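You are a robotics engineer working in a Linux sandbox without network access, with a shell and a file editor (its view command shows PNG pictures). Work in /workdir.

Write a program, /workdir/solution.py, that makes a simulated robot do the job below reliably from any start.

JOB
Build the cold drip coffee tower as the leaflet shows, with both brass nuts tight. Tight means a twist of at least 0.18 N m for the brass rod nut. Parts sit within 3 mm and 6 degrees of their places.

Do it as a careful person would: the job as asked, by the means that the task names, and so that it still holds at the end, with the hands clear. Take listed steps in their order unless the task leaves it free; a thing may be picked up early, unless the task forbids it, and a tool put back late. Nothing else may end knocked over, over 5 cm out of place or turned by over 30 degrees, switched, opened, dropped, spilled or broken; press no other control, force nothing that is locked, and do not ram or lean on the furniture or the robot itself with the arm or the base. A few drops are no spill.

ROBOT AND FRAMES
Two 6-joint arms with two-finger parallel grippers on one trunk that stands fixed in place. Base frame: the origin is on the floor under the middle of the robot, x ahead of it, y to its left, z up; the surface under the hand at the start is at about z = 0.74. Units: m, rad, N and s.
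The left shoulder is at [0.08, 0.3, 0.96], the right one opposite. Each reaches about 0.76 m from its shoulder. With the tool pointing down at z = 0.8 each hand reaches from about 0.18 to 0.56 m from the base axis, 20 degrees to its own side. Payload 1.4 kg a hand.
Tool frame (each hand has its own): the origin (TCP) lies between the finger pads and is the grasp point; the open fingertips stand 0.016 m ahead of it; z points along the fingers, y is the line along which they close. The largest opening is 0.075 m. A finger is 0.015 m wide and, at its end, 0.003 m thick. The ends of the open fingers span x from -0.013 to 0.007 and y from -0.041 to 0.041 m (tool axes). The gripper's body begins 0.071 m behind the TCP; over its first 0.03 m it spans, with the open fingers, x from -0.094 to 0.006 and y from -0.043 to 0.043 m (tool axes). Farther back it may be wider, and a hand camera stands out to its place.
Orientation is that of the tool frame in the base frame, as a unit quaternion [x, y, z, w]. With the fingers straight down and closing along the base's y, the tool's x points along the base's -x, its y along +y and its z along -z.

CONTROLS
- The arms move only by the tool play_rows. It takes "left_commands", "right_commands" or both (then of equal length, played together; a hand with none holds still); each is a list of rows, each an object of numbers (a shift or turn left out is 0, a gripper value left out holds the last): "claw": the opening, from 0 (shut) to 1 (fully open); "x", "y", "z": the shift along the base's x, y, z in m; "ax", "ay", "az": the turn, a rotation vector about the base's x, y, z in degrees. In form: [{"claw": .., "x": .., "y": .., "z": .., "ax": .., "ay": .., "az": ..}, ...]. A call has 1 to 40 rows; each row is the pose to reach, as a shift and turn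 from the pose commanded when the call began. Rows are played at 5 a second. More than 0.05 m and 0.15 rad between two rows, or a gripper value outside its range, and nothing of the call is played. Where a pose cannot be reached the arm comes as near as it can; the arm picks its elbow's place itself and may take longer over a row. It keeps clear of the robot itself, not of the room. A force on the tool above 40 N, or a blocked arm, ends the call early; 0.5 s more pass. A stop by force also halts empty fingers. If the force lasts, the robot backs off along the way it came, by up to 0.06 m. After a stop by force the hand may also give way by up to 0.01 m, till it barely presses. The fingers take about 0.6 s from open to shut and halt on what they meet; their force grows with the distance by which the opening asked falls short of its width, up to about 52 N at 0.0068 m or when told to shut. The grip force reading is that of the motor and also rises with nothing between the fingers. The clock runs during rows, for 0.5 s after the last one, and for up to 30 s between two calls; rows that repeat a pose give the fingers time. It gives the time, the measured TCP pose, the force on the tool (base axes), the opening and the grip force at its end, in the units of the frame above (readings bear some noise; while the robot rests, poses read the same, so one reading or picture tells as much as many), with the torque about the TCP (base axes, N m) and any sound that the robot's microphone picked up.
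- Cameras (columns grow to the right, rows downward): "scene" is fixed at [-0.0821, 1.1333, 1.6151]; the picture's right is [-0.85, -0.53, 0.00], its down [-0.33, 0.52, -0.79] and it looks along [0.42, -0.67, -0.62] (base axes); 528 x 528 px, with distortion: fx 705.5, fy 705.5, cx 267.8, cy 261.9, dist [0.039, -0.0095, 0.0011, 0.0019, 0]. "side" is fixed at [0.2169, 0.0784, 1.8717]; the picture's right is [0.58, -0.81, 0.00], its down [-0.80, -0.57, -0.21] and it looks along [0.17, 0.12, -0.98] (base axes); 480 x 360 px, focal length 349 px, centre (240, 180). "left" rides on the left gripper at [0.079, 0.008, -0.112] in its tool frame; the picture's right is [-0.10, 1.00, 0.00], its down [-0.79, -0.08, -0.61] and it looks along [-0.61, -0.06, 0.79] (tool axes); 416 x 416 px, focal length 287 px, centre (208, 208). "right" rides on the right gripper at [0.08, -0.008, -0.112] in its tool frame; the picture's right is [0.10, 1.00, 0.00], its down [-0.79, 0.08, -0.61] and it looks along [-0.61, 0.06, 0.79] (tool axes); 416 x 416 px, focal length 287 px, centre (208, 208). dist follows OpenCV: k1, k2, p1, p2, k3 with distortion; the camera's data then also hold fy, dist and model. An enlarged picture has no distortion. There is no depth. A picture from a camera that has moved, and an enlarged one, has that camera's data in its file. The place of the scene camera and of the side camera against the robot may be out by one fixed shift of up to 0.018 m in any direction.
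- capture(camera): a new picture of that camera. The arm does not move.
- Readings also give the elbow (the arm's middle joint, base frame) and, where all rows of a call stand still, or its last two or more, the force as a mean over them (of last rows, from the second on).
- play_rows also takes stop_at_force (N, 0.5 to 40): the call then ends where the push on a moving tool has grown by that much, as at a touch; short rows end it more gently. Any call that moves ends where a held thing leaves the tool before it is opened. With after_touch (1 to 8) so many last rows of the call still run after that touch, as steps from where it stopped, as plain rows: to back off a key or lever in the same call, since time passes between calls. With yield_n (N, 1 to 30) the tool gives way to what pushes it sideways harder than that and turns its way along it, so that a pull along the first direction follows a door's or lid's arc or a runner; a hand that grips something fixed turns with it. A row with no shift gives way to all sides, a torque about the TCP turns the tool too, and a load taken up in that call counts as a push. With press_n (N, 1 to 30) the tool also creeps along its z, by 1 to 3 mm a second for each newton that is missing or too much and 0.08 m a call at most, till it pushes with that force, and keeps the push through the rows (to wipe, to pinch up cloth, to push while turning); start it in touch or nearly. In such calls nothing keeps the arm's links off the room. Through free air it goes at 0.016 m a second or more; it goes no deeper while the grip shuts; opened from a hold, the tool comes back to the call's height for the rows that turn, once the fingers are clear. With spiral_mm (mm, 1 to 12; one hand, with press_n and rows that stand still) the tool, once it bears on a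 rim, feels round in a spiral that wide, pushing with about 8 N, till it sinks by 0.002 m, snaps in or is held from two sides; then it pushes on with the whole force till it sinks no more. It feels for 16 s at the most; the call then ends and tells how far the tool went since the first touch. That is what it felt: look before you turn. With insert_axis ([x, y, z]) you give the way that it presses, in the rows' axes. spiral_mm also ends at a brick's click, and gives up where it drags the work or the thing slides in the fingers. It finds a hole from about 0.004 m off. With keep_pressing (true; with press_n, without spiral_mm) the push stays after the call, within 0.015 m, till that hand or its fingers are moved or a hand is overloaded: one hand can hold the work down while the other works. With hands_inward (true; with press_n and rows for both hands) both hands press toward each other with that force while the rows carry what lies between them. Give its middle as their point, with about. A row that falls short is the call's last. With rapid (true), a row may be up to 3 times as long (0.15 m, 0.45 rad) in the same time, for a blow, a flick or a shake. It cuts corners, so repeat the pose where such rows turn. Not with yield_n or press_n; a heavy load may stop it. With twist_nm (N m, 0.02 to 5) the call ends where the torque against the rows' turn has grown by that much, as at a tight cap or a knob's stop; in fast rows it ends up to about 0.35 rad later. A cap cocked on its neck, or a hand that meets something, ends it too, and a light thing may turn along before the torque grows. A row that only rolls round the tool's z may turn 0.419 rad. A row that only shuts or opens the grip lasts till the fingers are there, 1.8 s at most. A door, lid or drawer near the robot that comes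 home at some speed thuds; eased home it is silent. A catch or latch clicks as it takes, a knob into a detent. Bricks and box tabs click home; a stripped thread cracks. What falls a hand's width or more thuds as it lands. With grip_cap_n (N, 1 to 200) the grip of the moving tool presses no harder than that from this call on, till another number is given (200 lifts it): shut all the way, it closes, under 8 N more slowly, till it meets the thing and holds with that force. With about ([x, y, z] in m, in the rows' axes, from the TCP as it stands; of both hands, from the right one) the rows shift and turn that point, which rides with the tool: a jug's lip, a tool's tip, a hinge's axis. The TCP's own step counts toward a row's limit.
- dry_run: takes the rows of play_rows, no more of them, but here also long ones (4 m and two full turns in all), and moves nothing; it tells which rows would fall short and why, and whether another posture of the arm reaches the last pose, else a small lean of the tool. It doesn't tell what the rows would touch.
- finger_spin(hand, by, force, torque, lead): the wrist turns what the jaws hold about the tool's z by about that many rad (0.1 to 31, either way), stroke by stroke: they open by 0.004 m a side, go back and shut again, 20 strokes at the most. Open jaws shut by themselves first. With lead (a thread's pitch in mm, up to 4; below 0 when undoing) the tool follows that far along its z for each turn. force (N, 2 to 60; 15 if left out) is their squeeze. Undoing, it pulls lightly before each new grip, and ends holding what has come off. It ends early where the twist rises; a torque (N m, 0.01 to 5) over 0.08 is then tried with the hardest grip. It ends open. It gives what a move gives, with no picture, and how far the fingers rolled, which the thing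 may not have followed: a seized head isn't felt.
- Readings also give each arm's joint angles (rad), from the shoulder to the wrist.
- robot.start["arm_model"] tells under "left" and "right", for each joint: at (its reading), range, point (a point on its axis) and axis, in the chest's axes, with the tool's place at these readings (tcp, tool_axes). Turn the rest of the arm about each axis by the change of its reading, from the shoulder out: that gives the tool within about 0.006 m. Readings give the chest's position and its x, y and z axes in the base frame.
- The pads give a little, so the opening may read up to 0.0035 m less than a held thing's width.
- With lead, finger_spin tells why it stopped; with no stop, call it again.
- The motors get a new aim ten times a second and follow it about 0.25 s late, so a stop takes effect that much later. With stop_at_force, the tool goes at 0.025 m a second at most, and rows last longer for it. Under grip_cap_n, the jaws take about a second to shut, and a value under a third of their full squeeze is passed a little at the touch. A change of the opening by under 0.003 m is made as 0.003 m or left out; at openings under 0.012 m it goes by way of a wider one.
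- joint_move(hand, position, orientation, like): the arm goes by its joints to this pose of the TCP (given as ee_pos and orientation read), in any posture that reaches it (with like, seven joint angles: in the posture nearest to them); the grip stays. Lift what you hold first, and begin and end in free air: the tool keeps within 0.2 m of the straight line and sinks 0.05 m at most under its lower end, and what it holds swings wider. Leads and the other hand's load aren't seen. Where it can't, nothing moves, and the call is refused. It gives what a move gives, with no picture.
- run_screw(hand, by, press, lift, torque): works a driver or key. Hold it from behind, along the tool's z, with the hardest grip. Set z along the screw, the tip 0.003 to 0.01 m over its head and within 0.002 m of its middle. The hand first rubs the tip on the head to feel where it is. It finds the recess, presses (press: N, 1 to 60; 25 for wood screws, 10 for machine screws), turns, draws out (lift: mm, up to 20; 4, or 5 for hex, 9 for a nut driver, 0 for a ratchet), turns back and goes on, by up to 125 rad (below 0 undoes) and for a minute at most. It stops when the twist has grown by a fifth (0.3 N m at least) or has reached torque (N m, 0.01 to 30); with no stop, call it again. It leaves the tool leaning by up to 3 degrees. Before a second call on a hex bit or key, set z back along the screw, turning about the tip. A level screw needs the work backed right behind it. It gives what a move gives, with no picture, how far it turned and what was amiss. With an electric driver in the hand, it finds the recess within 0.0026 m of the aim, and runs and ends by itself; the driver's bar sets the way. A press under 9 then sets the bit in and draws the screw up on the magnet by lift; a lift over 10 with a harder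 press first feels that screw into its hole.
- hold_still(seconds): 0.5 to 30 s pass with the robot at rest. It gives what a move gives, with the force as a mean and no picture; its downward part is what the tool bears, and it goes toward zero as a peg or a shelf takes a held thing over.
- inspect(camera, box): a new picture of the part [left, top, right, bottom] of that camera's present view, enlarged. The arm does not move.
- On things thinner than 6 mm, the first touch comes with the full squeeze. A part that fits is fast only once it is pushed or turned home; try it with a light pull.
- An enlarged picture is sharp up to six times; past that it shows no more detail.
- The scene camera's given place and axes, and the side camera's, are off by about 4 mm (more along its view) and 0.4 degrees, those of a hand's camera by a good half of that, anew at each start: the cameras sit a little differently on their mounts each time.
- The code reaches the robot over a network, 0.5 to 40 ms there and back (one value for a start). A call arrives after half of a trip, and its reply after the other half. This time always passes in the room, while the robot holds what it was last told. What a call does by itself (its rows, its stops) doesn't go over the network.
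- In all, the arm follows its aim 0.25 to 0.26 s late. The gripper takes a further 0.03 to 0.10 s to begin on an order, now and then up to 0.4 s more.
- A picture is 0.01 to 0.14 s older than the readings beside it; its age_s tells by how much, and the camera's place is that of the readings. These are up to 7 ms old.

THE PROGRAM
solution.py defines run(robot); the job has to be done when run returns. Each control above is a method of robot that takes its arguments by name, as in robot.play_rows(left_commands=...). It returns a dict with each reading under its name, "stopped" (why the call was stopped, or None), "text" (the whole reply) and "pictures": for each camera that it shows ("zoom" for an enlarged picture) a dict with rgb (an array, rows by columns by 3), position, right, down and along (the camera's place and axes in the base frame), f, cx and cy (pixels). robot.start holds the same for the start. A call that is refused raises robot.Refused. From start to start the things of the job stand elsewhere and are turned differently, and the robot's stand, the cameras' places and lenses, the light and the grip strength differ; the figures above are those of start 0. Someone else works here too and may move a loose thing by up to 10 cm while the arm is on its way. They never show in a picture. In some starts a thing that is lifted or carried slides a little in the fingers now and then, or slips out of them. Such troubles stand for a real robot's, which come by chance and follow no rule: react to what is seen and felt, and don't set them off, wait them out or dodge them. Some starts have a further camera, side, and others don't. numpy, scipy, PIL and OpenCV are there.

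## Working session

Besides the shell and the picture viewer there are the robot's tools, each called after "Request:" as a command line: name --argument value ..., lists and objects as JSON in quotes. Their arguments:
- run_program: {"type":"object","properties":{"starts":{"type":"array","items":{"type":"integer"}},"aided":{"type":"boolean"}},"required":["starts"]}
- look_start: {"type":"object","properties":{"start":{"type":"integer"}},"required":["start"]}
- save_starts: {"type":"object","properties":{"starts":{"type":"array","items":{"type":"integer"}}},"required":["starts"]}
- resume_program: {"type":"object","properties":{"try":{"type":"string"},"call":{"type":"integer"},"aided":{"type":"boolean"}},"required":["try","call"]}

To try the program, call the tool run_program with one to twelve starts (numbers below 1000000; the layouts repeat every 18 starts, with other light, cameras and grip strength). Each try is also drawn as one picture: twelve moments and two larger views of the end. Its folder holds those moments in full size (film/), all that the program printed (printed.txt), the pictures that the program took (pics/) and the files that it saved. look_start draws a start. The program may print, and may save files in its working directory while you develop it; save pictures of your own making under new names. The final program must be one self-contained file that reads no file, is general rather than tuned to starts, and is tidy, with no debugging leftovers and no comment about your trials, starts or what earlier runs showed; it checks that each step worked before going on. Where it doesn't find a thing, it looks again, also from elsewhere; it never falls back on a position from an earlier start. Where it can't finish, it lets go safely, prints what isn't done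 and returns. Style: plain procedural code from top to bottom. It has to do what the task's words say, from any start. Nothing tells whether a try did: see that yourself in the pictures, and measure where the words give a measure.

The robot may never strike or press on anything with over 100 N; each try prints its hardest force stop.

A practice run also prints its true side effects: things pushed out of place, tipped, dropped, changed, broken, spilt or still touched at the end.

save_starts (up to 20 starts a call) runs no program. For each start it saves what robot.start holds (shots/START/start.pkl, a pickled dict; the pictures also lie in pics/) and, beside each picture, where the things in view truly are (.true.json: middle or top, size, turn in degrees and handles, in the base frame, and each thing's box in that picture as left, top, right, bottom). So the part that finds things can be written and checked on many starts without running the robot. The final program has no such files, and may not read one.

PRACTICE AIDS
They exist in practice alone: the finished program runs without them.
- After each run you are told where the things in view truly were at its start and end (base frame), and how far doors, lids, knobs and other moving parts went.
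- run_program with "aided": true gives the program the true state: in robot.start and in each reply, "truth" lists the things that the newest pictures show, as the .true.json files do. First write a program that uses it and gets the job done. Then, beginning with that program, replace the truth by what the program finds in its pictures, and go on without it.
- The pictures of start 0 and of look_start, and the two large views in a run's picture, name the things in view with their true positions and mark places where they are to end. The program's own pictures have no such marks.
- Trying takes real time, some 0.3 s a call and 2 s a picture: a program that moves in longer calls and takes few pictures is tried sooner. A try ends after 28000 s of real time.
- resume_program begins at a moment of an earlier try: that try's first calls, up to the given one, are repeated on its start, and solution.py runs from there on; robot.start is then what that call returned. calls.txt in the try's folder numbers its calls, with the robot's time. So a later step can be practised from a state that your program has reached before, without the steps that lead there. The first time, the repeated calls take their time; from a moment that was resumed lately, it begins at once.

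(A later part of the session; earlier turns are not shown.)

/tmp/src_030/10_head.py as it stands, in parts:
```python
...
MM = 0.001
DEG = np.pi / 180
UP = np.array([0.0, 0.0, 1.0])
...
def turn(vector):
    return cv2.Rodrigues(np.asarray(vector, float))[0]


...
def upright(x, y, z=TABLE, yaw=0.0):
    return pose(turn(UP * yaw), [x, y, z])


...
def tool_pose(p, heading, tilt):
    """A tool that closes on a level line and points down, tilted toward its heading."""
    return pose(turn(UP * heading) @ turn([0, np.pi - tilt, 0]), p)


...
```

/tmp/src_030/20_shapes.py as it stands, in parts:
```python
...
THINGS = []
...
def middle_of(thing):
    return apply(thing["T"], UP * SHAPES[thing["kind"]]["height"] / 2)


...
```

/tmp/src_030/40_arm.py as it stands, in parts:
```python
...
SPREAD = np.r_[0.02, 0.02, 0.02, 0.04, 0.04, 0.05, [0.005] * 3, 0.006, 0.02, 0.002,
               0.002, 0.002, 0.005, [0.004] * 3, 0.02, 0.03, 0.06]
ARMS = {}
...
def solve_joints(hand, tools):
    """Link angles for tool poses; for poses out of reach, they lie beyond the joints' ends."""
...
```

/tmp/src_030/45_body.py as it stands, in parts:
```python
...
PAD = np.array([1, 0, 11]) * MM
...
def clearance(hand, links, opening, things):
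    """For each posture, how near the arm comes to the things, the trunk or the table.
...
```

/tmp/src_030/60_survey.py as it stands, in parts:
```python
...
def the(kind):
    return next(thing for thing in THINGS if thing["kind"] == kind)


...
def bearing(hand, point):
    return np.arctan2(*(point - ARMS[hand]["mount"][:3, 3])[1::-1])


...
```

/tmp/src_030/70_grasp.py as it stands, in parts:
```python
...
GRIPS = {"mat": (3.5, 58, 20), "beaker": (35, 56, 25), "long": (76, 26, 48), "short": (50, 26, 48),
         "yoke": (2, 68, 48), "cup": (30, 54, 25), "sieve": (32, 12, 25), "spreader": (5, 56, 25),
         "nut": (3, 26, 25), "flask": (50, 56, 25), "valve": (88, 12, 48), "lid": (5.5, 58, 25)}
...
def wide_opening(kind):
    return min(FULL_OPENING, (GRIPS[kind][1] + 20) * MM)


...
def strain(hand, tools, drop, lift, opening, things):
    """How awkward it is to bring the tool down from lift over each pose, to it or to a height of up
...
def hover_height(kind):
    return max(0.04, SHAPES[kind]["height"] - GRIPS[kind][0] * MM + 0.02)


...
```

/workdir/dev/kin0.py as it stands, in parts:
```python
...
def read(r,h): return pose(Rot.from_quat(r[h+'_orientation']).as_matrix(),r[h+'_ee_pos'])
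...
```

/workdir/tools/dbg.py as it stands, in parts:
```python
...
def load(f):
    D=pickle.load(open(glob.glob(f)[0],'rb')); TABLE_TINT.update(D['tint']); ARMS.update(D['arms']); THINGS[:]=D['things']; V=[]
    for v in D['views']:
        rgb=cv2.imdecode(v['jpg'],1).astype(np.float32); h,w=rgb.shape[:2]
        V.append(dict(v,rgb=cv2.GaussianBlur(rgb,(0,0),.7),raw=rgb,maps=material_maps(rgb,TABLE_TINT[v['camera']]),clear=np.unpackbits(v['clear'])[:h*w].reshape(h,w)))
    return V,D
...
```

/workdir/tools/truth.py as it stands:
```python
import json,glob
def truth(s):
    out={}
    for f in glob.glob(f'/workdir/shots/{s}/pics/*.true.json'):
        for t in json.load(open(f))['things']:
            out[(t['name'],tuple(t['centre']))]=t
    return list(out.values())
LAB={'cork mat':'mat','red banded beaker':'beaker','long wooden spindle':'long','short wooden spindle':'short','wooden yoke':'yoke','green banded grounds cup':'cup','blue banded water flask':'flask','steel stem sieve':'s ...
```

View /workdir/runs/030_start105/o0080_mat.jpg

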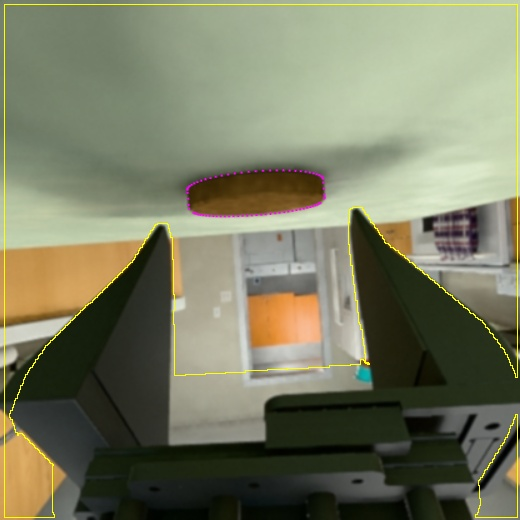

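```bash
cd /workdir && cat src/40_arm*; cat tools/dbg.py; cat dev/hooks.py | head -80
```

```text
# ---------------------------------------------------------------- the arms' kinematics
# Angles: yaw, shoulder, elbow, wrist pitch, wrist swing, roll. "links" are where the links truly
# stand; the motors' readings differ from them by the gears' play and by calibrated offsets.

UPPER_ARM = 0.264
FOREARM = np.array([-0.06, 0.0, 0.245])
WRIST = 0.074
TOOL = np.array([0.044, 0.0, 0.1663])
CHAIN = ((2, (0.02, 0, 0)), (1, (0, 0, UPPER_ARM)), (1, FOREARM), (1, (0, 0, WRIST)), (0, (0, 0, 0)), (2, TOOL))
JOINT_LOW = np.array([-2.3, -1.45, 0.38, -1.49, -1.45, -2.0])
JOINT_HIGH = np.array([2.3, 2.0, 2.9, 1.52, 1.45, 2.0])
# With a straighter elbow than this, the arm is unsteady.
STEADY_ELBOW = 0.62
STIFFNESS = np.array([45, 80, 100, 15, 5, 6])
# How far the fingertips give under a newton without the motors' readings showing it.
FLEX = 0.3 * MM
PLAY = np.array([4.7, 1.1, 0.6, 1.0, 2.7, 1.7]) * 1e-3
# How far a motor's aim has to lead its joint to overcome friction, turning up and turning down.
# The shoulder's friction grows by the second table's amount for each metre of lever.
DRAG = np.array([[11, 5, 17, 23, 24, 21], [-11, -3, -24, -26, -23, -20]]) * 1e-3
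DRAG_PER_LEVER = np.array([[0, 48, 0, 0, 0, 0], [0, -76, 0, 0, 0, 0]]) * 1e-3
# Likely sizes of the calibration's unknowns: joint offsets, twist of the arm's mount, shift of
# the hand, turn of its camera about the fingertips, sag of three joints per metre of lever.
SPREAD = np.r_[0.02, 0.02, 0.02, 0.04, 0.04, 0.05, [0.005] * 3, 0.006, 0.02, 0.002,
               0.002, 0.002, 0.005, [0.004] * 3, 0.02, 0.03, 0.06]
ARMS = {}


def chain(angles):
    """The frames at the six joints' far ends, from the shoulder; the last is the tool's."""
    angles = np.asarray(angles)
    T, frames = np.eye(4), []
    for i, (axis, link) in enumerate(CHAIN):
        a, b = (axis + 1) % 3, (axis + 2) % 3
        step = np.zeros(angles.shape[:-1] + (4, 4))
        step[..., 3, 3] = step[..., axis, axis] = 1
        step[..., a, a] = step[..., b, b] = np.cos(angles[..., i])
        step[..., b, a] = np.sin(angles[..., i])
        step[..., a, b] = -step[..., b, a]
        step[..., :3, 3] = step[..., :3, :3] @ np.array(link, float)
        T = T @ step
        frames.append(T)
    return np.stack(frames, -3)


def jacobian(frames, point):
    """The twist of a point on the tool for a unit turn of each joint."""
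    axes = np.array([frames[i, :3, axis] for i, (axis, _) in enumerate(CHAIN)])
    pivots = np.array([apply(frames[i], -np.array(link)) for i, (_, link) in enumerate(CHAIN)])
    return np.vstack([np.cross(axes, point - pivots).T, axes.T])


def solve_joints(hand, tools):
    """Link angles for tool poses; for poses out of reach, they lie beyond the joints' ends."""
    T = inverse(ARMS[hand]["mount"]) @ tools @ inverse(ARMS[hand]["hand"])
    x, z = T[..., :3, 0], T[..., :3, 2]
    wrist = T[..., :3, 3] - T[..., :3, :3] @ TOOL
    yaw = np.arctan2(wrist[..., 1], wrist[..., 0])
    out = np.stack([np.cos(yaw), np.sin(yaw), 0 * yaw], -1)
    pitch = np.arctan2((z * out).sum(-1), z[..., 2]) % (2 * np.pi)
    swing = np.arcsin(np.clip((z * np.cross(out, UP)).sum(-1), -1, 1))
    swing_axis = out * np.cos(pitch)[..., None] - UP * np.sin(pitch)[..., None]
    roll = np.arctan2((np.cross(swing_axis, x) * z).sum(-1), (swing_axis * x).sum(-1))
    r = (wrist * out).sum(-1) - 0.02 - WRIST * np.sin(pitch)
    h = wrist[..., 2] - WRIST * np.cos(pitch)
    fore = np.linalg.norm(FOREARM)
    bend = np.arccos(np.clip((r * r + h * h - UPPER_ARM ** 2 - fore ** 2) / (2 * UPPER_ARM * fore), -1, 1))
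    shoulder = np.arctan2(r, h) - np.arctan2(fore * np.sin(bend), UPPER_ARM + fore * np.cos(bend))
    elbow = bend - np.arctan2(FOREARM[0], FOREARM[2])
    return np.stack([yaw, shoulder, elbow, pitch - shoulder - elbow, swing, roll], -1)


def joint_room(hand, links):
    """How far the joints stay inside their ends; below 0, the posture is out of reach."""
    motors = links - ARMS[hand]["calibration"][:6] * SPREAD[:6]
    return np.minimum(np.minimum(motors - JOINT_LOW, JOINT_HIGH - motors).min(-1), links[..., 2] - JOINT_LOW[2])


def levers(angles):
    """How far the hand's weight hangs out from the shoulder, elbow and wrist."""
    frames = chain(angles)
    return -jacobian(frames, apply(frames[5], [-0.044, 0, -0.15]))[2, 1:4]


def offsets(hand, angles):
    values = ARMS[hand]["calibration"] * SPREAD
    return values[:6] + np.r_[0, values[18:] * levers(angles), 0, 0]


def calibrate(hand, calibration):
    arm, values = ARMS[hand], calibration * SPREAD
    arm["calibration"] = calibration
    arm["mount"] = twisted(arm["given_mount"], values[6:12])
    arm["hand"] = pose(np.eye(3), values[12:15])
    arm["camera"] = pose(turn(values[15:18]), 0) @ arm["given_camera"]


def links_now(hand):
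    return ARMS[hand]["gears"] + offsets(hand, ARMS[hand]["gears"])


def frames_at(hand, links):
    frames = ARMS[hand]["mount"] @ chain(links)
    frames[..., 5, :, :] = frames[..., 5, :, :] @ ARMS[hand]["hand"]
    return frames


def tool_now(hand):
    return frames_at(hand, links_now(hand))[5]


def camera_basis(hand, gears):
    """The hand camera's pose, and its twist for a unit change of each of the calibration's unknowns."""
    frames = frames_at(hand, gears + offsets(hand, gears))
    camera = frames[5] @ ARMS[hand]["camera"]
    joints = jacobian(frames, camera[:3, 3])
    carriers = []
    for frame in (ARMS[hand]["mount"], frames[5]):
        carriers.append(np.kron(np.eye(2), frame[:3, :3]))
        carriers[-1][:3, 3:] = np.cross(frame[:3, :3].T, camera[:3, 3] - frame[:3, 3]).T
    return camera, np.hstack([joints, *carriers, joints[:, 1:4] * levers(gears)]) * SPREAD


def read_pose(reply, hand):
    return pose(Rotation.from_quat(reply[hand + "_orientation"]).as_matrix(), reply[hand + "_ee_pos"])


def read_motors(reply, hand):
    """The motors' angles, sharpened by the finer reading of the tool's position."""
    q, s = np.array(reply[hand + "_joint angles"]), -SIDE[hand]
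    angles = np.array([s * q[0], q[1], q[3], q[4], s * (q[5] - np.pi / 2), s * q[6]])
    frames = ARMS[hand]["given_mount"] @ chain(angles)
    J = jacobian(frames, frames[5, :3, 3])[:3]
    return angles + J.T @ np.linalg.solve(J @ J.T + 0.02 * np.eye(3), reply[hand + "_ee_pos"] - frames[5, :3, 3])


def set_up_arm(start, hand):
    points = np.array(start["arm_model"][hand]["point"])
    shoulder = np.round(start["chest position"], 3) + [points[0, 0], points[0, 1], points[1, 2]]
    ARMS[hand] = arm = {"given_mount": pose(np.eye(3), shoulder), "held": None, "opening": start[hand + "_opening"],
                        "given_camera": inverse(read_pose(start, hand)) @ lens_of(start["pictures"][hand])["T"],
                        "anchored": False, "reading": list(start[hand + "_joint angles"])}
    arm["gears"] = arm["aim"] = read_motors(start, hand)
    calibrate(hand, np.zeros(len(SPREAD)))
    forget_friction(hand)


import sys,glob,pickle,time,json
sys.path.insert(0,'/workdir/tools')
for _f in sorted(glob.glob('/workdir/src/*.py')): exec(compile(open(_f).read(),_f,'exec'))
from truth import LAB
np.set_printoptions(precision=2,suppress=True,linewidth=220)
def draw(view,things,k=2,crop=None):
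    I=cv2.resize(np.clip(view['rgb'],0,255).astype(np.uint8),None,fx=k,fy=k,interpolation=cv2.INTER_CUBIC)
    for t in things:
        e=outline(view,t,things)
        for p in project(view,e[0]):
            if abs(p).max()<5000: cv2.circle(I,tuple((((p+.5)*k-.5)*16).round().astype(int)),10,(255,0,255),-1,cv2.LINE_AA,4)
    c=cv2.resize(view['clear'],None,fx=k,fy=k,interpolation=0); I[cv2.morphologyEx(c,cv2.MORPH_GRADIENT,np.ones((2,2)))>0]=(255,255,0)
    return I
COL=np.array([(140,60,0),(255,170,80),(255,255,0),(0,0,255),(255,0,0),(0,255,0),(160,160,160),(0,0,0),(0,255,255)],np.float32)
def labels(view):
    S=np.stack([view['maps'][m]*w for m,w in zip(range(9),[.95,.9,1,1,.93,1,.9,0,.6])]); return (COL[S.argmax(0)]*S.max(0)[...,None]).astype(np.uint8)
def save(ims,cols,f='/tmp/m.png',size=None):
    if size: ims=[cv2.resize(i,(size,size*i.shape[0]//i.shape[1]),interpolation=cv2.INTER_AREA) for i in ims]
    h=max(i.shape[0] for i in ims); w=max(i.shape[1] for i in ims)
    M=np.zeros((h*((len(ims)+cols-1)//cols),w*cols,3),np.uint8)
    for k,i in enumerate(ims): M[k//cols*h:k//cols*h+i.shape[0],k%cols*w:k%cols*w+i.shape[1]]=i
    cv2.imwrite(f,M[:,:,::-1])
def from_truth(T): return [dict(kind=LAB[t['name']],T=upright(*t['centre'][:2],TABLE,t['yaw']*DEG)) for t in T]
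def plot(series,w=300,h=240,title='',line=False):
    I=np.full((h,w,3),255,np.uint8); X=np.concatenate([np.asarray(s[0],float) for s in series]);Y=np.concatenate([np.asarray(s[1],float) for s in series])
    x0,x1,y0,y1=X.min(),X.max()+1e-9,Y.min(),Y.max()+1e-9
    f=lambda x,y:(int(8+(x-x0)/(x1-x0)*(w-16)),int(h-8-(y-y0)/(y1-y0)*(h-30)))
    cv2.line(I,f(x0,0),f(x1,0),(200,200,200));cv2.line(I,f(0,y0),f(0,y1),(200,200,200)); cv2.rectangle(I,(0,0),(w-1,h-1),(0,0,0))
    for s,c in zip(series,[(255,0,0),(0,150,0),(0,0,255),(0,0,0),(200,0,200),(0,170,170)]*9):
        P=[f(x,y) for x,y in zip(*s)]
        for p in P: cv2.circle(I,p,2,c,-1)
        if line: cv2.polylines(I,[np.array(P,np.int32)],False,c)
    cv2.putText(I,'%s x%.3g..%.3g y%.3g..%.3g'%(title,x0,x1,y0,y1),(3,12),0,.38,(0,0,0)); return I
def load(f):
    D=pickle.load(open(glob.glob(f)[0],'rb')); TABLE_TINT.update(D['tint']); ARMS.update(D['arms']); THINGS[:]=D['things']; V=[]
    for v in D['views']:
        rgb=cv2.imdecode(v['jpg'],1).astype(np.float32); h,w=rgb.shape[:2]
        V.append(dict(v,rgb=cv2.GaussianBlur(rgb,(0,0),.7),raw=rgb,maps=material_maps(rgb,TABLE_TINT[v['camera']]),clear=np.unpackbits(v['clear'])[:h*w].reshape(h,w)))
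    return V,D
def crop(view,things,p,r,size=400,dots=True):
    c=project(view,np.array(p,float)); k=size/(2*r*view['f']/np.linalg.norm(p-view['T'][:3,3]))
    M=np.array([[k,0,size/2-k*c[0]],[0,k,size/2-k*c[1]]]); I=cv2.warpAffine(np.clip(view.get('raw',view['rgb']),0,255).astype(np.uint8),M,(size,size),flags=cv2.INTER_CUBIC)
    for t in things if dots else []:
        for q in project(view,outline(view,t,things)[0])*k+M[:,2]:
            if abs(q).max()<5000: cv2.circle(I,tuple((q*16).round().astype(int)),12,(255,0,255),-1,cv2.LINE_AA,4)
    return I
def residuals(R,V,things,kinds):
    for v in V:
        for t in things:
            k=pixels_per_mm(v,t)
            if t['kind'] not in kinds or k<.8 or not in_sight(v,t): continue
            e=outline(v,t,things); m=find_edges(v,e,int(3*k+1))
            if not m or not len(m['points']): continue
            idx=[np.abs(e[0]-p).sum(1).argmin() for p in m['points']]
            P=apply(inverse(t['T']),m['points'])*1e3; N=e[1][idx]@t['T'][:3,:3]
            for p,n,o,mat in zip(P,N,m['offset']/k,m['material']):
                if t['kind'] in('base','yoke') and mat!=STONE and abs(p[0])>50: p[0]-=70*np.sign(p[0])
                r=np.hypot(*p[:2]); nr=(n[:2]@p[:2])/r
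                if t['kind']=='base' and mat==STONE: r=95 if abs(p[0])>94.2 else 50; nr=np.hypot(*n[:2])
                if t['kind']=='yoke' and abs(abs(p[1])-15)<.001: r=15.1; nr=abs(n[1])
                side=abs(n[2])<.06
                R.setdefault((t['kind'],int(mat),-1 if side else round(p[2],1),round(float(r),1)),[]).append((nr,n[2],o,k))
def report(R):
    last=None
    for key in sorted(R):
        A=np.array(R[key])
        if len(A)<25: continue
        w=A[:,3].copy()
        for _ in range(8):
            x=np.linalg.solve((A[:,:2].T*w)@A[:,:2]+.5*np.eye(2),(A[:,:2].T*w)@A[:,2]); e=A[:,2]-A[:,:2]@x; w=A[:,3]/(1+(e/.5)**2)
        if key[0]!=last: print('\n'+key[0],end=': '); last=key[0]
        print(f"m{key[1]} r{key[3]}{x[0]:+.1f}"+(f" z{key[2]}{x[1]:+.1f}" if key[2]>=0 else '')+f" ({np.median(abs(e)):.1f})",end='; ')
    print()
def marks(v,t,r=.03,size=400):
    p=middle_of(t); w=dict(v,raw=v['raw']*(.7+.3*v['clear'][...,None])+(1-v['clear'][...,None])*[0,0,50]); I=crop(w,[],p,r,size)
    c=project(v,p); k=size/(2*r*v['f']/np.linalg.norm(p-v['T'][:3,3])); e=outline(v,t,surroundings()); tol=max(1.2,1.2*pixels_per_mm(v,t)); m=find_edges(v,e,int(2*tol))
    f=lambda q:tuple((((q-c)*k+size/2)*16).round().astype(int))
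    for q in project(v,e[0]): cv2.circle(I,f(q),14,(255,0,255),-1,cv2.LINE_AA,4)
    if m:
        for q,o in zip(m['pixels'],m['offset']): cv2.circle(I,f(q),16,(0,255,0) if abs(o)<tol else (255,0,0),-1,cv2.LINE_AA,4)
    cv2.putText(I,'%s %.2f/%.1f'%(v['camera'],*support([v],t,surroundings())),(4,14),0,.5,(255,255,0)); return I


# ================================================================ DEV HOOKS
import pickle, time, os, traceback, copy
np.set_printoptions(precision=1, suppress=True, linewidth=200)
DEV = dict(calls=0, t=0.0, n=0, truth=[], log=[], moves=[], step=-1, t0=time.time(), last=None)
def log(*a):
    DEV['log'].append('%4d %5.0f ' % (DEV['calls'], DEV['t']) + ' '.join(str(x) for x in a))
class Spy:
    def __init__(s, r): s.r = r; s.start = r.start; s.Refused = r.Refused
    def __getattr__(s, name):
        def call(**kw):
            if DEV['calls'] > DEV.get('limit', 1e9): log('ABORT'); raise SystemExit
            rep = getattr(s.r, name)(**kw); DEV['calls'] += 1; DEV['t'] = rep.get('t', DEV['t']); DEV['truth'] = rep.get('truth') or DEV['truth']
            if 'left_ee_pos' in rep: DEV['last'] = rep
            if rep.get('stopped'): log('STOPPED', rep['stopped'])
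            for k in rep:
                if 'sound' in k or 'hear' in k: log('SOUND', rep[k])
            for line in rep.get('text', '').splitlines():
                if any(w in line.lower() for w in ('sound', 'hear', 'thud', 'crack', 'short', 'click')) and 'spindle' not in line: log('TEXT', line[:200])
            return rep
        return call
def hook(name):
    def deco(f):
        g = globals()[name]
        globals()[name] = lambda *a, **k: f(g, *a, **k)
    return deco
def overlay(views, tag, size=520):
    ims = []
    for view in views:
        k = size / view['rgb'].shape[0]
        I = cv2.resize(np.clip(view['rgb'], 0, 255).astype(np.uint8), None, fx=k, fy=k)
        for t in THINGS:
            if in_sight(view, t):
                for p in project(view, outline(view, t, surroundings())[0]):
                    if abs(p).max() < 5000: cv2.circle(I, tuple((((p + .5) * k - .5) * 16).round().astype(int)), 8, (255, 0, 255), -1, cv2.LINE_AA, 4)
        c = cv2.resize(view['clear'], I.shape[1::-1], interpolation=0); I[cv2.morphologyEx(c, cv2.MORPH_GRADIENT, np.ones((2, 2))) > 0] = (255, 255, 0)
        ims.append(I)
    if ims: cv2.imwrite('o%04d_%s.jpg' % (DEV['calls'], tag), np.hstack(ims)[:, :, ::-1])
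def rel(T):
    L = inverse(the('base')['T']) @ T
    return '%s lean %s yaw %.1f' % (L[:3, 3] / MM, L[:2, 2] / DEG, yaw_of(L) / DEG)
def slim(v): return {k: x for k, x in v.items() if k not in ('rgb', 'maps')} | dict(T=v['T'].copy(), clear=np.packbits(v['clear']))
@hook('make_view')
def _(g, picture, camera):
    return dict(g(picture, camera), jpg=cv2.imencode('.jpg', np.clip(picture['rgb'], 0, 255).astype(np.uint8), [1, 95, cv2.IMWRITE_JPEG_SAMPLING_FACTOR, cv2.IMWRITE_JPEG_SAMPLING_FACTOR_444])[1])
def dump(tag, views, thing=None):
    pickle.dump(dict(views=[slim(v) for v in views], things=THINGS, thing=thing, tint=TABLE_TINT, arms=ARMS, truth=DEV['truth']), open('v%04d_%s.pkl' % (DEV['calls'], tag), 'wb'))
@hook('watch')
def _(g, robot, thing, *a, **k):
    views = g(robot, thing, *a, **k); dump(thing['kind'], views, thing); return views
@hook('refit')
def _(g, views, thing, *a, **k):
    T0 = thing['T'].copy(); V0 = [v['T'].copy() for v in views]; r = g(views, thing, *a, **k); p = middle_of(thing)
    log(' refit', thing['kind'], r, rel(thing['T']), 'moved', twist_between(T0, thing['T']) / [MM, MM, MM, DEG, DEG, DEG],
        *['%s %.2f/%.1f %s' % (v['camera'][:2], *support([v], thing, surroundings(), 1.2), (apply(v['T'] @ inverse(T), p) - p) / MM) for v, T in zip(views, V0)])
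    overlay(views, thing['kind']); return r
@hook('poise')
def _(g, robot, hand, mark, goal, *a, **k):
    n = DEV['calls']; r = g(robot, hand, mark, goal, *a, **k)
    log(' poise', r, DEV['calls'] - n, -course(hand, mark, goal)[1] / [MM, MM, MM, DEG, DEG, DEG], 'h %.1f' % (((tool_now(hand) @ mark)[2, 3] - goal[2, 3]) / MM), 'el %.2f' % links_now(hand)[2]); return r
@hook('stroke')
def _(g, robot, hand, centre, tool, angle, longest, twists):
    n = len(twists); r = g(robot, hand, centre, tool, angle, longest, twists)
    log(' stroke', round(r[0] / DEG), round(r[1], 2), [round(100 * x) for x in twists[n:]], DEV['last'][hand + '_torque'][2], ARMS[hand]['opening']); return r
@hook('dip')
def _(g, robot, hand, point, z, *a):
    n = DEV['calls']; q = links_now(hand); r = g(robot, hand, point, z, *a)
    log(' dip', r, DEV['calls'] - n, '%.1f' % ((apply(tool_now(hand), point)[2] - z) / MM), 'dq', ((links_now(hand) - q) * 1e3).round().astype(int), 'lag', ((ARMS[hand]['aim'] - ARMS[hand]['gears']) * 1e3).round().astype(int)); return r
@hook('follow')
def _(g, robot, hand, path, opening=None, free=True):
    q0 = links_now(hand); d0 = ARMS[hand]['friction'] * usual_drag(path[-1]); l0 = ARMS[hand]['aim'] - ARMS[hand]['gears']; r = g(robot, hand, path, opening, free)
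    DEV['moves'].append(dict(call=DEV['calls'], hand=hand, q0=q0, path=np.array(path), q1=links_now(hand), drag=d0, lag0=l0, lag=ARMS[hand]['aim'] - ARMS[hand]['gears'], free=free, rest=ARMS[hand]['rest'], wrench=DEV['last'][hand + '_force'] + DEV['last'][hand + '_torque'])); return r
@hook('lower')
def _(g, robot, hand, goal, *a):
    n = DEV['calls']; part = ARMS[hand]['held']; r = g(robot, hand, goal, *a)
    log(' lower', r, DEV['calls'] - n, twist_between(goal, part['T']) / [MM, MM, MM, DEG, DEG, DEG], 'F', DEV['last'][hand + '_force']); return r
@hook('press')
def _(g, robot, hand, seat, gate):
    n = DEV['calls']; T = tool_now(hand); real = play; q = ARMS[hand]['gears']
```

```bash
cd /workdir && cat src/45_body* src/50_motion*
```

```text
# ---------------------------------------------------------------- the room that an arm takes up

FULL_OPENING = 0.075
# A finger's cross-sections in mm: z, x from, x to, thickness.
FINGER = np.array([(-72, -95, 8, 24), (-60, -95, 8, 24), (-50, -58, 7, 24), (-10, -25, 6, 6.5), (3, -16, 6, 4.5),
                   (16, -3, 6, 2.4)])


def balls(a, b, radius):
    count = int(np.linalg.norm(np.subtract(b, a)) / max(1.3 * radius, 5)) + 2
    return np.c_[np.linspace(a, b, count), np.full(count, radius)] * MM


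def finger_balls(side, levels):
    rows = []
    for z in levels:
        low, high, radius = (np.interp(z, FINGER[:, 0], column) for column in FINGER.T[1:] * [[1], [1], [0.5]])
        rows.append(balls((low + radius, side * radius, z), (high - radius, side * radius, z), radius))
    return np.vstack(rows)


# Convex pieces: the frame that carries each, the side to which it opens, and its balls.
BODY = [(1, 0, balls((0, 0, -190), (0, 0, 0), 42)),
        (2, 0, balls((60, 0, -245), (0, 0, -215), 50)),
        (2, 0, balls((0, 0, -215), (0, 0, 0), 40)),
        (3, 0, np.vstack([balls((0, 0, -74), (-50, 0, -20), 42), balls((0, 0, 0), (-55, 0, 0), 40)])),
        (5, 0, balls((-44, 0, -170), (-44, 0, -115), 34)),
        (5, 0, balls((-20, 0, -126), (80, 0, -123), 10)),
        (5, 0, balls((85, -8, -122), (85, 8, -122), 16)),
        (5, 0, np.vstack([balls((-73, y, -78), (-16, y, -78), 22) for y in (-23, 0, 23)]
                         + [balls((x, -39, -64), (x, 39, -64), 8) for x in (-87, -1)]))]
BODY += [(5, side, finger_balls(side, levels))
         for levels in ((-60, -50, -38, -28, -20, -14, -10), (-10, -5, 0, 4, 8, 12, 14.7)) for side in (1, -1)]
BODY_RADII = np.concatenate([piece[:, 3] for _, _, piece in BODY])
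PAD = np.array([1, 0, 11]) * MM
# The farther a piece of the hand lies from the pads, the less sure its place is.
BODY_MARGINS = np.concatenate([(frame == 5) * 7 * MM * ramp(np.linalg.norm(piece[:, :3] - PAD, axis=1), 0.02, 0.09)
                               for frame, _, piece in BODY])


def body_at(hand, links, opening):
    """The centres of the balls, piece by piece."""
    frames = frames_at(hand, links)
    return [apply_each(frames[..., frame, :, :], piece[:, :3] + [0, side * opening / 2, 0])
            for frame, side, piece in BODY]


def room_around(centres, radii, things):
    """For each set of balls, its least distance from the things, up to 4 cm."""
    least = np.full(centres.shape[:-2], 0.04)
    flat = centres.reshape(-1, 3)
    flat = flat[flat[:, 2] < TABLE + 0.4]
    for thing in things:
        if (np.abs(flat[:, :2] - thing["T"][:2, 3]).max(1) < SHAPES[thing["kind"]]["radius"] + 0.09).any():
            least = np.minimum(least, gap(thing, centres, radii).min(-1))
    return least


def clearance(hand, links, opening, things):
    """For each posture, how near the arm comes to the things, the trunk or the table.
    Fingertips are meant to go near the table, so their height counts tenfold."""
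    centres = np.concatenate(body_at(hand, links, opening), -2)
    height = (centres[..., 2] - BODY_RADII - TABLE) * np.where(BODY_RADII < 6 * MM, 10, 1)
    return np.min([height.min(-1), room_around(centres, BODY_RADII + BODY_MARGINS, things),
                   room_around(centres, BODY_RADII + 3.5 * BODY_MARGINS, [TRUNK])], 0)


def arms_apart(hand, links, other_links):
    large = BODY_RADII > 11.5 * MM
    own, other = (np.concatenate(body_at(h, q, 0.075), -2)[..., large, :]
                  for h, q in ((hand, links), (OTHER[hand], other_links)))
    squares = (own ** 2).sum(-1)[..., None] + (other ** 2).sum(-1) - 2 * own @ other.T
    return (np.sqrt(np.abs(squares)) - BODY_RADII[large] - BODY_RADII[large, None]).min((-1, -2))


def travel_clearance(hand, links, opening=FULL_OPENING):
    """The clearance of an arm under way, with its load, also from the other arm."""
    arm = ARMS[hand]
    things = without(THINGS, arm["held"])
    tools = frames_at(hand, links)[..., 5, :, :]
    least = np.minimum(clearance(hand, links, opening, things), tools[..., 2, 3] - TABLE - 0.016)
    if arm["held"]:
        points = SHAPES[arm["held"]["kind"]]["points"]
        load = apply_each(tools @ arm["grip"], points[RANDOM.integers(len(points), size=100)])
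        least = np.minimum(least, np.minimum(room_around(load, 0.0, things + [TRUNK]), load[..., 2].min(-1) - TABLE))
    return np.minimum(least, arms_apart(hand, links, links_now(OTHER[hand])))


def joint_path(corners, step):
    """Postures along straight legs in joint space, so near that nothing moves much over step between two."""
    lengths = np.r_[0, np.cumsum(np.linalg.norm(np.diff(corners, axis=0) * [0.6, 0.6, 0.4, 0.3, 0.25, 0.15], axis=1))]
    at = np.linspace(0, lengths[-1], int(lengths[-1] / step) + 2)
    return np.column_stack([np.interp(at, lengths, column) for column in np.transpose(corners)])


def random_stops(hand, ends, boldness):
    """Two postures to pass on the way between two ends: the tool drawn up and back from each, or a swerve of the joints."""
    tools = frames_at(hand, ends)[:, 5]
    tools[:, :3, 3] += RANDOM.uniform(0, 0.16, (2, 1)) * UP - RANDOM.uniform(0, 0.35, (2, 1)) ** 2 * tools[:, :3, 2]
    swerve = RANDOM.uniform([-0.2, -1, -0.4, -0.7, -0.2, -0.2], [0.2, 0, 0.9, 0.5, 0.2, 0.2], (2, 6)) * boldness
    return np.where(RANDOM.random((2, 1)) < 0.5, solve_joints(hand, tools),
                    ends + (ends[::-1] - ends) * RANDOM.uniform(0, 0.7, (2, 1)) ** 2 + swerve)


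def plan_path(hand, goal, opening):
    """The corners of a short way to a posture that keeps clear of everything, or None."""
    ends = np.array([links_now(hand), goal])
    end_room, end_points = travel_clearance(hand, ends, opening), frames_at(hand, ends)[:, 5, :3, 3]
    stops = best_stops = ends + (ends[::-1] - ends) / 4
    passable, best_cost = None, np.inf
    for attempt in range(600):
        if attempt > 20 and attempt % 2:
            stops = best_stops + RANDOM.normal(0, 0.12, (2, 6)) * RANDOM.uniform(0, 1.3, (2, 1)) ** 2
        elif attempt:
            stops = np.where(RANDOM.random((2, 1)) < 0.7, random_stops(hand, ends, min(1.3, 0.2 + attempt / 30)), best_stops)
        way = np.vstack([ends[0], stops.clip(JOINT_LOW + 0.08, JOINT_HIGH - 0.08), goal])
        for step in (0.04, 0.012):
            path = joint_path(way, step)
            away = np.linalg.norm(frames_at(hand, path)[:, 5, None, :3, 3] - end_points, axis=2)
            wanted = np.minimum(0.03, (end_room - 0.003 - 0.2 * np.abs(end_room) + 0.15 * away).min(1))
            shortfall = np.maximum(wanted - travel_clearance(hand, path, opening), 0)
            cost = step * (shortfall + 0.0005).sum()
            if cost > best_cost:
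                break
        else:
            best_stops, best_cost = way[1:3], cost
            if (shortfall <= (0.6 + attempt / 3000) * wanted.clip(0)).all():
                passable, worst = way, shortfall.max()
        if passable is not None and worst <= attempt * 0.1 * MM:
            break
    return passable


def in_the_way(hand, links, eyes, points):
    """Whether the arm, fingers aside, comes between an eye and a point."""
    large = BODY_RADII > 13 * MM
    centres = np.concatenate(body_at(hand, links, 0.0), -2)[..., large, :] - points[..., None, :]
    sight = (eyes - points)[..., None, :]
    along = np.clip((centres * sight).sum(-1) / (sight ** 2).sum(-1), 0, 1)
    return (np.linalg.norm(centres - along[..., None] * sight, axis=-1) < BODY_RADII[large] + 0.02).any(-1)


# ---------------------------------------------------------------- moving an arm

SHOULDER = np.eye(6)[1]
TOUCH_LAG = 0.022
# At rest, the leads are eased so far into the joints' friction that no jolt or light touch moves them.
REST = np.array([[-6, -14, 2, 4, -9, -8], [6, 14, 6, 6, 9, 8]]) * 1e-3


def take_readings(reply):
    for hand, arm in ARMS.items():
        motors = read_motors(reply, hand)
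        arm["gears"] = motors - PLAY * np.clip((arm["aim"] - motors) / 0.012, -1, 1)
        arm["opening"], arm["reading"] = reply[hand + "_opening"], list(reply[hand + "_joint angles"])
        arm["torque"] = reply[hand + "_torque"]
        if arm["held"]:
            arm["held"]["T"] = tool_now(hand) @ arm["grip"]


def anchor_aim(robot, hand):
    """Rows count from the commanded pose; a joint move on the spot makes that pose known."""
    arm = ARMS[hand]
    tool = arm["given_mount"] @ chain(arm["aim"])[5]
    try:
        take_readings(robot.joint_move(hand=hand, position=tool[:3, 3].tolist(), like=arm["reading"],
                                       orientation=Rotation.from_matrix(tool[:3, :3]).as_quat().tolist()))
        arm["anchored"] = True
    except robot.Refused:
        arm["anchored"] = False


def play(robot, hand, aims, opening=None, **options):
    """Plays the motors' aims as rows. Tells whether they all ran."""
    arm = ARMS[hand]
    steps = [arm["aim"]]
    for aim in np.clip(aims, JOINT_LOW - 0.01, JOINT_HIGH + 0.01):
        jump = twist_between(chain(steps[-1])[5], chain(aim)[5])
        count = int(max(np.linalg.norm(jump[:3]) / 0.046, np.linalg.norm(jump[3:]) / 0.128)) + 1
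        steps += list(np.linspace(steps[-1], aim, count + 1)[1:])
    claw = {} if opening is None else {"claw": float(np.clip(opening / FULL_OPENING, 0, 1))}
    while len(steps) > 1:
        tools = chain(steps[:41])[:, 5]
        twists = np.array([twist_between(tools[0], tool) for tool in tools[1:]])
        twists = twists[np.maximum.accumulate(np.linalg.norm(twists[:, 3:], axis=1)) < 1.8] / [1, 1, 1, DEG, DEG, DEG]
        rows = [dict(zip(("x", "y", "z", "ax", "ay", "az"), twist), **claw) for twist in twists.tolist()]
        try:
            reply = robot.play_rows(**{hand + "_commands": rows}, **options)
        except robot.Refused:
            arm["anchored"] = False
            return False
        steps = steps[len(rows):]
        cut_short = reply["stopped"] or "short by" in reply["text"]
        arm["aim"] = read_motors(reply, hand) if cut_short else steps[0]
        take_readings(reply)
        if cut_short:
            arm["anchored"] = False
            return False
    return True


def usual_drag(links):
    return DRAG + DRAG_PER_LEVER * abs(levers(links)[0])


def forget_friction(hand):
    ARMS[hand].update(friction=np.ones((2, 6)), rest=REST)


def follow(robot, hand, path, opening=None, free=True):
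    """Takes the links along a path, each motor's aim leading its joint by that joint's drag. In free air,
    the lag left at the end tells the friction anew, and a joint that crept gets another resting lead."""
    arm = ARMS[hand]
    anchor = links_now(hand)
    lead = np.clip(arm["aim"] - arm["gears"], *arm["rest"])
    zero = arm["gears"] - anchor + offsets(hand, anchor)
    way, aims = np.zeros(6), []
    for links in path:
        moves = np.abs(links - anchor) > 0.0008
        way = np.where(moves, np.sign(links - anchor), way)
        anchor = np.where(moves, links, anchor)
        lead = np.select([way > 0, way < 0], arm["friction"] * usual_drag(anchor), lead)
        aims.append(zero + anchor - offsets(hand, anchor) + lead)
    done = play(robot, hand, aims + [aims[-1], aims[-1], aims[-1] - lead + np.clip(lead, *arm["rest"])], opening)
    if done and free:
        friction = np.clip((aims[-1] - arm["gears"]) / usual_drag(anchor), 0.1, 2.0)
        arm["friction"] = np.where([way > 0, way < 0], friction, arm["friction"])
        crept = np.sign(np.trunc((links_now(hand) - anchor) / 0.002)) * (way == 0)
        arm["rest"] = np.clip(arm["rest"] - 0.006 * crept, REST - 0.018, REST + 0.006)
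    return done


def eased(length):
    """Marks from 0 to length, at most 1 apart and closer at both ends."""
    count = int(length) + 4
    speeds = np.minimum(1, np.minimum(np.arange(1, count + 1) / 2.5, np.arange(count, 0, -1) ** 1.5 / 8))
    return np.cumsum(speeds) / speeds.sum() * length


def back_out(robot, hand):
    """Draws the tool out of a narrow spot, on the freest straight line between up and backward."""
    tool = tool_now(hand)
    lines = np.array([[shifted(tool, (up * UP - (1 - up) * tool[:3, 2]) * length) for length in np.arange(1, 13) * 0.01]
                      for up in (1, 0.75, 0.5, 0.25, 0)])
    links = solve_joints(hand, lines)
    free = np.minimum(travel_clearance(hand, links, ARMS[hand]["opening"]), joint_room(hand, links).clip(0, 6 * MM))
    glide(robot, hand, lines[free.sum(1).argmax(), -1], 0.012)


def travel(robot, hand, goal, opening=None):
    """Goes to a posture by a way that keeps clear of everything, slowly where it is narrow.
    Tells whether it got there."""
    width = ARMS[hand]["opening"] if opening is None else opening
    if not ARMS[hand]["anchored"]:
        anchor_aim(robot, hand)
    if travel_clearance(hand, links_now(hand)[None], width)[0] < 5 * MM:
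        back_out(robot, hand)
    corners = plan_path(hand, goal, width) if joint_room(hand, goal) > 0 else None
    if corners is None:
        return False
    path = joint_path(corners, 0.008)
    tools = frames_at(hand, path)[:, 5]
    steps = np.array([twist_between(a, b) for a, b in zip(tools, tools[1:])])
    pace = np.clip(travel_clearance(hand, path[1:], ARMS[hand]["opening"]) / 0.03, 0.3, 1)
    rows = np.r_[0, np.cumsum((np.linalg.norm(steps.reshape(-1, 2, 3), axis=2) / [0.04, 0.115]).max(1) / pace)]
    forget_friction(hand)
    done = follow(robot, hand, np.column_stack([np.interp(eased(rows[-1]), rows, q) for q in path.T]), opening)
    return done and np.linalg.norm((tool_now(hand) - tools[-1])[:3, 3]) < 0.025


def glide(robot, hand, target, step=0.015, free=True):
    """Takes the tool along a straight line to a pose, or as far as the joints reach."""
    start = tool_now(hand)
    twist = twist_between(start, target)
    count = int(max(np.linalg.norm(twist[:3]) / step, np.linalg.norm(twist[3:]) / 0.08)) + 1
    path = solve_joints(hand, np.array([twisted(start, twist * (k + 1) / count) for k in range(count)]))
    reached = np.minimum.accumulate(joint_room(hand, path)) > min(0, joint_room(hand, links_now(hand))) - 0.02
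    return reached[0] and follow(robot, hand, path[reached], free=free) and reached[-1]


def sunk(hand, links, point, z):
    """The posture in which the shoulder alone has brought a point on the tool to the height z."""
    for _ in range(2):
        frames = frames_at(hand, links)
        place = apply(frames[5], point)
        links = links + SHOULDER * (z - place[2]) / jacobian(frames, place)[2, 1]
    return links


def course(hand, mark, goal):
    """The arm's frames after a dip to the goal's height, and by what twist a mark on the tool would miss the goal."""
    frames = frames_at(hand, sunk(hand, links_now(hand), mark[:3, 3], goal[2, 3]))
    return frames, twist_between(frames[5] @ mark, goal)


def poise(robot, hand, mark, goal, height, tolerance):
    """Brings a mark on the tool about so high over its goal that a dip would take it there.
    The last millimetres across are made by the wrist alone, which has the least friction."""
    point = mark[:3, 3]
    start = frames_at(hand, sunk(hand, solve_joints(hand, goal @ inverse(mark)), point, goal[2, 3] + height))[5]
    weights = np.array([1, 1, 1, 0.02, 0.02, 0.06])
    for attempt in range(20):
        links = links_now(hand)
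        frames, miss = course(hand, mark, goal)
        excess = apply(tool_now(hand), point)[2] - goal[2, 3] - height
        distance = np.linalg.norm(miss * [1, 1, 0, 0.25, 0.25, 0.1])
        if excess < -0.6 * height and distance < 0.02:
            done = follow(robot, hand, [sunk(hand, links, point, goal[2, 3] + height)])
        elif excess > 6 * MM or distance > (5 + attempt / 3) * MM:
            done = glide(robot, hand, start)
        else:
            J = jacobian(frames, apply(frames[5], point))[:, [1, 3, 4, 5]] * weights[:, None]
            step = np.linalg.solve(J.T @ J + 0.0005 * np.eye(4), J.T @ (miss * weights))
            if np.linalg.norm(J @ step) < tolerance * (1 + attempt / 12):
                return True
            step[np.linalg.norm(J * step, axis=0) < 0.5 * tolerance] = 0
            done = follow(robot, hand, [links + np.r_[0, 0, 0, step[1:]]])
        if not done:
            break
    return False


def dip(robot, hand, point, z, slack=0.8 * MM):
    """Sinks a point on the tool to the height z by the shoulder alone, while friction holds the
    other joints. It ends at a touch of a few newtons. Tells whether it got there."""
    arm = ARMS[hand]
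    before, drag = arm["gears"], usual_drag(arm["gears"])[0, 1]
    for _ in range(8):
        lag = arm["aim"][1] - arm["gears"][1]
        touches = lag > drag + 0.8 * TOUCH_LAG or (before - arm["gears"])[2:4].sum() > 0.01
        if touches or apply(tool_now(hand), point)[2] < z + slack:
            break
        rest = (sunk(hand, links_now(hand), point, z) - links_now(hand))[1]
        first = max(lag, 0.7 * drag)
        leads = np.linspace(first, min(first + max(rest, 0.005), drag + TOUCH_LAG), 2 + int(min(rest, 0.03) / 0.008))
        if not play(robot, hand, [arm["aim"] + SHOULDER * (lead - lag) for lead in (*leads, leads[-1])]):
            break
    return apply(tool_now(hand), point)[2] < z + slack


def set_opening(robot, hand, opening, force=200):
    return play(robot, hand, [ARMS[hand]["aim"]] * 2, opening, grip_cap_n=force)
```

```bash
cd /workdir && cat > /tmp/a.py <<'E'
exec(open('/workdir/tools/dbg.py').read())
for f in ['runs/030_start105/v0078_mat.pkl','runs/026_start87/v0078_mat.pkl','runs/025_start69/v0079_mat.pkl','runs/030_start105/v0088_find.pkl']:
    try: V,D=load(f)
    except Exception as e: print(f,e); continue
    part=the('mat'); hand='left'
    print(f,part['T'][:3,3], ARMS[hand]['mount'][:3,3], ARMS[hand]['calibration'][:6]*SPREAD[:6])
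    kind, heading = part["kind"], bearing(hand, middle_of(part))
    height, width, _ = GRIPS[kind]
    for short in np.arange(0, 36, 2):
        spot = part["T"][:3, 3] + turn(UP * heading) @ [-short * MM, 0, (height + 5) * MM]
        tools = np.array([tool_pose(spot, heading, tilt * DEG) @ upright(*-PAD) for tilt in range(30, 90)])
        costs = strain(hand, tools, 0, hover_height(kind), wide_opening(kind), THINGS)[0][0]
        links=solve_joints(hand,tools); cl=clearance(hand,links,.075,THINGS); ok=cl>MM
        i=np.where(ok,links[:,2],0).argmax()
        print(short, costs.min().round(1), 30+costs.argmin(), 'best elbow',30+i, links[i], 'max elbow at',30+links[:,2].argmax(), links[:,2].max().round(2))
E
python3 /tmp/a.py
```

```text
runs/030_start105/v0078_mat.pkl [0.77 0.42 0.74] [0.06 0.3  0.96] [ 0.02  0.01 -0.    0.02 -0.01 -0.03]
0 inf 30 best elbow 37 [ 0.17  1.56  0.24  0.71 -0.    0.  ] max elbow at 84 1.04
2 inf 30 best elbow 37 [ 0.17  1.56  0.24  0.71 -0.    0.  ] max elbow at 84 1.06
4 inf 30 best elbow 37 [ 0.17  1.56  0.24  0.71 -0.    0.  ] max elbow at 84 1.07
6 inf 30 best elbow 37 [ 0.17  1.56  0.24  0.71 -0.    0.  ] max elbow at 84 1.09
8 inf 30 best elbow 37 [ 0.17  1.56  0.24  0.71 -0.    0.  ] max elbow at 84 1.11
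10 inf 30 best elbow 54 [ 0.17  1.56  0.39  0.26 -0.    0.  ] max elbow at 84 1.13
12 8.7 54 best elbow 54 [ 0.17  1.52  0.47  0.22 -0.    0.  ] max elbow at 84 1.14
14 6.2 54 best elbow 54 [ 0.17  1.49  0.53  0.19 -0.    0.  ] max elbow at 84 1.16
16 4.4 54 best elbow 54 [ 0.17  1.47  0.58  0.16 -0.    0.  ] max elbow at 83 1.18
18 3.0 54 best elbow 54 [ 0.17  1.45  0.62  0.14 -0.    0.  ] max elbow at 83 1.19
20 2.7 54 best elbow 54 [ 0.17  1.43  0.66  0.12 -0.    0.  ] max elbow at 83 1.21
22 2.3 53 best elbow 54 [ 0.17  1.41  0.7   0.1  -0.    0.  ] max elbow at 83 1.23
24 2.1 53 best elbow 54 [ 0.17  1.4   0.73  0.08 -0.    0.  ] max elbow at 83 1.24
26 2.0 53 best elbow 54 [ 0.17  1.38  0.76  0.07 -0.    0.  ] max elbow at 83 1.26
28 1.9 52 best elbow 54 [ 0.17  1.37  0.79  0.05 -0.    0.  ] max elbow at 83 1.27
30 1.8 52 best elbow 54 [ 0.17  1.35  0.82  0.04 -0.    0.  ] max elbow at 83 1.29
32 1.7 52 best elbow 54 [ 0.17  1.34  0.85  0.02 -0.    0.  ] max elbow at 83 1.3
34 1.5 51 best elbow 54 [ 0.17  1.33  0.87  0.01 -0.    0.  ] max elbow at 83 1.32
runs/026_start87/v0078_mat.pkl [0.77 0.42 0.74] [0.06 0.3  0.96] [ 0.02  0.01  0.    0.01 -0.01 -0.03]
0 inf 30 best elbow 37 [ 0.17  1.56  0.24  0.71 -0.    0.  ] max elbow at 84 1.05
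2 inf 30 best elbow 37 [ 0.17  1.56  0.24  0.71 -0.    0.  ] max elbow at 84 1.07
4 inf 30 best elbow 37 [ 0.17  1.56  0.24  0.71 -0.    0.  ] max elbow at 84 1.09
6 inf 30 best elbow 37 [ 0.17  1.56  0.24  0.71 -0.    0.  ] max elbow at 84 1.11
8 inf 30 best elbow 54 [ 0.17  1.57  0.38  0.26 -0.    0.  ] max elbow at 83 1.12
10 9.1 54 best elbow 54 [ 0.17  1.53  0.47  0.22 -0.    0.  ] max elbow at 83 1.14
12 6.4 54 best elbow 54 [ 0.17  1.5   0.53  0.19 -0.    0.  ] max elbow at 83 1.16
14 4.6 54 best elbow 54 [ 0.17  1.47  0.58  0.16 -0.    0.  ] max elbow at 83 1.17
16 3.1 54 best elbow 54 [ 0.17  1.45  0.62  0.14 -0.    0.  ] max elbow at 83 1.19
18 2.8 54 best elbow 54 [ 0.17  1.43  0.66  0.12 -0.    0.  ] max elbow at 83 1.21
20 2.2 53 best elbow 54 [ 0.17  1.42  0.7   0.1  -0.    0.  ] max elbow at 83 1.22
22 2.1 53 best elbow 54 [ 0.17  1.4   0.73  0.08 -0.    0.  ] max elbow at 83 1.24
24 2.0 53 best elbow 54 [ 0.17  1.39  0.76  0.07 -0.    0.  ] max elbow at 83 1.25
26 1.9 52 best elbow 54 [ 0.17  1.37  0.79  0.05 -0.    0.  ] max elbow at 83 1.27
28 1.8 52 best elbow 54 [ 0.17  1.36  0.82  0.04 -0.    0.  ] max elbow at 83 1.28
30 1.7 52 best elbow 54 [ 0.17  1.35  0.84  0.02 -0.    0.  ] max elbow at 83 1.3
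32 1.5 51 best elbow 54 [ 0.17  1.33  0.87  0.01 -0.    0.  ] max elbow at 83 1.31
34 1.4 51 best elbow 54 [ 0.17  1.32  0.89 -0.   -0.    0.  ] max elbow at 83 1.33
runs/025_start69/v0079_mat.pkl [0.77 0.42 0.74] [0.06 0.3  0.96] [ 0.02  0.01 -0.01  0.03 -0.01 -0.02]
0 inf 30 best elbow 38 [ 0.17  1.56  0.24  0.7  -0.    0.  ] max elbow at 84 1.06
2 inf 30 best elbow 38 [ 0.17  1.56  0.24  0.7  -0.    0.  ] max elbow at 84 1.07
4 inf 30 best elbow 38 [ 0.17  1.56  0.24  0.7  -0.    0.  ] max elbow at 84 1.09
6 inf 30 best elbow 38 [ 0.17  1.56  0.24  0.7  -0.    0.  ] max elbow at 84 1.11
8 inf 30 best elbow 54 [ 0.17  1.57  0.36  0.28 -0.    0.  ] max elbow at 84 1.13
10 9.7 54 best elbow 54 [ 0.17  1.53  0.45  0.23 -0.    0.  ] max elbow at 84 1.14
12 6.8 54 best elbow 54 [ 0.17  1.5   0.52  0.2  -0.    0.  ] max elbow at 84 1.16
14 4.9 54 best elbow 54 [ 0.17  1.47  0.57  0.17 -0.    0.  ] max elbow at 84 1.18
16 3.3 54 best elbow 54 [ 0.17  1.45  0.61  0.15 -0.    0.  ] max elbow at 83 1.19
18 2.8 54 best elbow 54 [ 0.17  1.43  0.65  0.13 -0.    0.  ] max elbow at 83 1.21
20 2.3 53 best elbow 54 [ 0.17  1.41  0.69  0.11 -0.    0.  ] max elbow at 83 1.23
22 2.1 53 best elbow 54 [ 0.17  1.4   0.72  0.09 -0.    0.  ] max elbow at 83 1.24
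24 2.0 53 best elbow 54 [ 0.17  1.38  0.75  0.08 -0.    0.  ] max elbow at 83 1.26
26 1.9 52 best elbow 54 [ 0.17  1.37  0.78  0.06 -0.    0.  ] max elbow at 83 1.27
28 1.8 52 best elbow 54 [ 0.17  1.35  0.81  0.05 -0.    0.  ] max elbow at 83 1.29
30 1.7 52 best elbow 54 [ 0.17  1.34  0.84  0.03 -0.    0.  ] max elbow at 83 1.3
32 1.6 51 best elbow 54 [ 0.17  1.33  0.86  0.02 -0.    0.  ] max elbow at 83 1.32
34 1.4 51 best elbow 54 [ 0.17  1.32  0.89  0.01 -0.    0.  ] max elbow at 83 1.33
runs/030_start105/v0088_find.pkl [0.76 0.42 0.77] [0.06 0.3  0.96] [ 0.02  0.01 -0.    0.02 -0.01 -0.03]
0 0.8 61 best elbow 63 [ 0.17  1.32  0.91 -0.17 -0.    0.  ] max elbow at 86 1.19
2 0.8 61 best elbow 63 [ 0.17  1.31  0.93 -0.18 -0.    0.  ] max elbow at 86 1.21
4 0.7 61 best elbow 63 [ 0.17  1.3   0.95 -0.2  -0.    0.  ] max elbow at 85 1.22
6 0.7 61 best elbow 63 [ 0.17  1.29  0.97 -0.21 -0.    0.  ] max elbow at 85 1.24
8 0.6 61 best elbow 63 [ 0.17  1.28  0.99 -0.22 -0.    0.  ] max elbow at 85 1.26
10 0.6 60 best elbow 63 [ 0.17  1.27  1.01 -0.23 -0.    0.  ] max elbow at 85 1.27
12 0.6 60 best elbow 63 [ 0.17  1.26  1.04 -0.24 -0.    0.  ] max elbow at 85 1.29
14 0.6 59 best elbow 63 [ 0.17  1.25  1.05 -0.25 -0.    0.  ] max elbow at 85 1.3
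16 0.6 58 best elbow 63 [ 0.17  1.24  1.07 -0.26 -0.    0.  ] max elbow at 85 1.32
18 0.5 58 best elbow 63 [ 0.17  1.23  1.09 -0.27 -0.    0.  ] max elbow at 85 1.33
20 0.5 58 best elbow 63 [ 0.17  1.22  1.11 -0.28 -0.    0.  ] max elbow at 85 1.34
22 0.5 57 best elbow 63 [ 0.17  1.22  1.13 -0.29 -0.    0.  ] max elbow at 85 1.36
24 0.5 57 best elbow 63 [ 0.17  1.21  1.15 -0.3  -0.    0.  ] max elbow at 85 1.37
26 0.5 56 best elbow 63 [ 0.17  1.2   1.17 -0.31 -0.    0.  ] max elbow at 85 1.39
28 0.4 56 best elbow 63 [ 0.17  1.19  1.18 -0.32 -0.    0.  ] max elbow at 85 1.4
30 0.5 57 best elbow 63 [ 0.17  1.18  1.2  -0.33 -0.    0.  ] max elbow at 85 1.41
32 0.5 58 best elbow 63 [ 0.17  1.17  1.22 -0.34 -0.    0.  ] max elbow at 85 1.43
34 0.5 58 best elbow 63 [ 0.17  1.17  1.23 -0.35 -0.    0.  ] max elbow at 85 1.44
```

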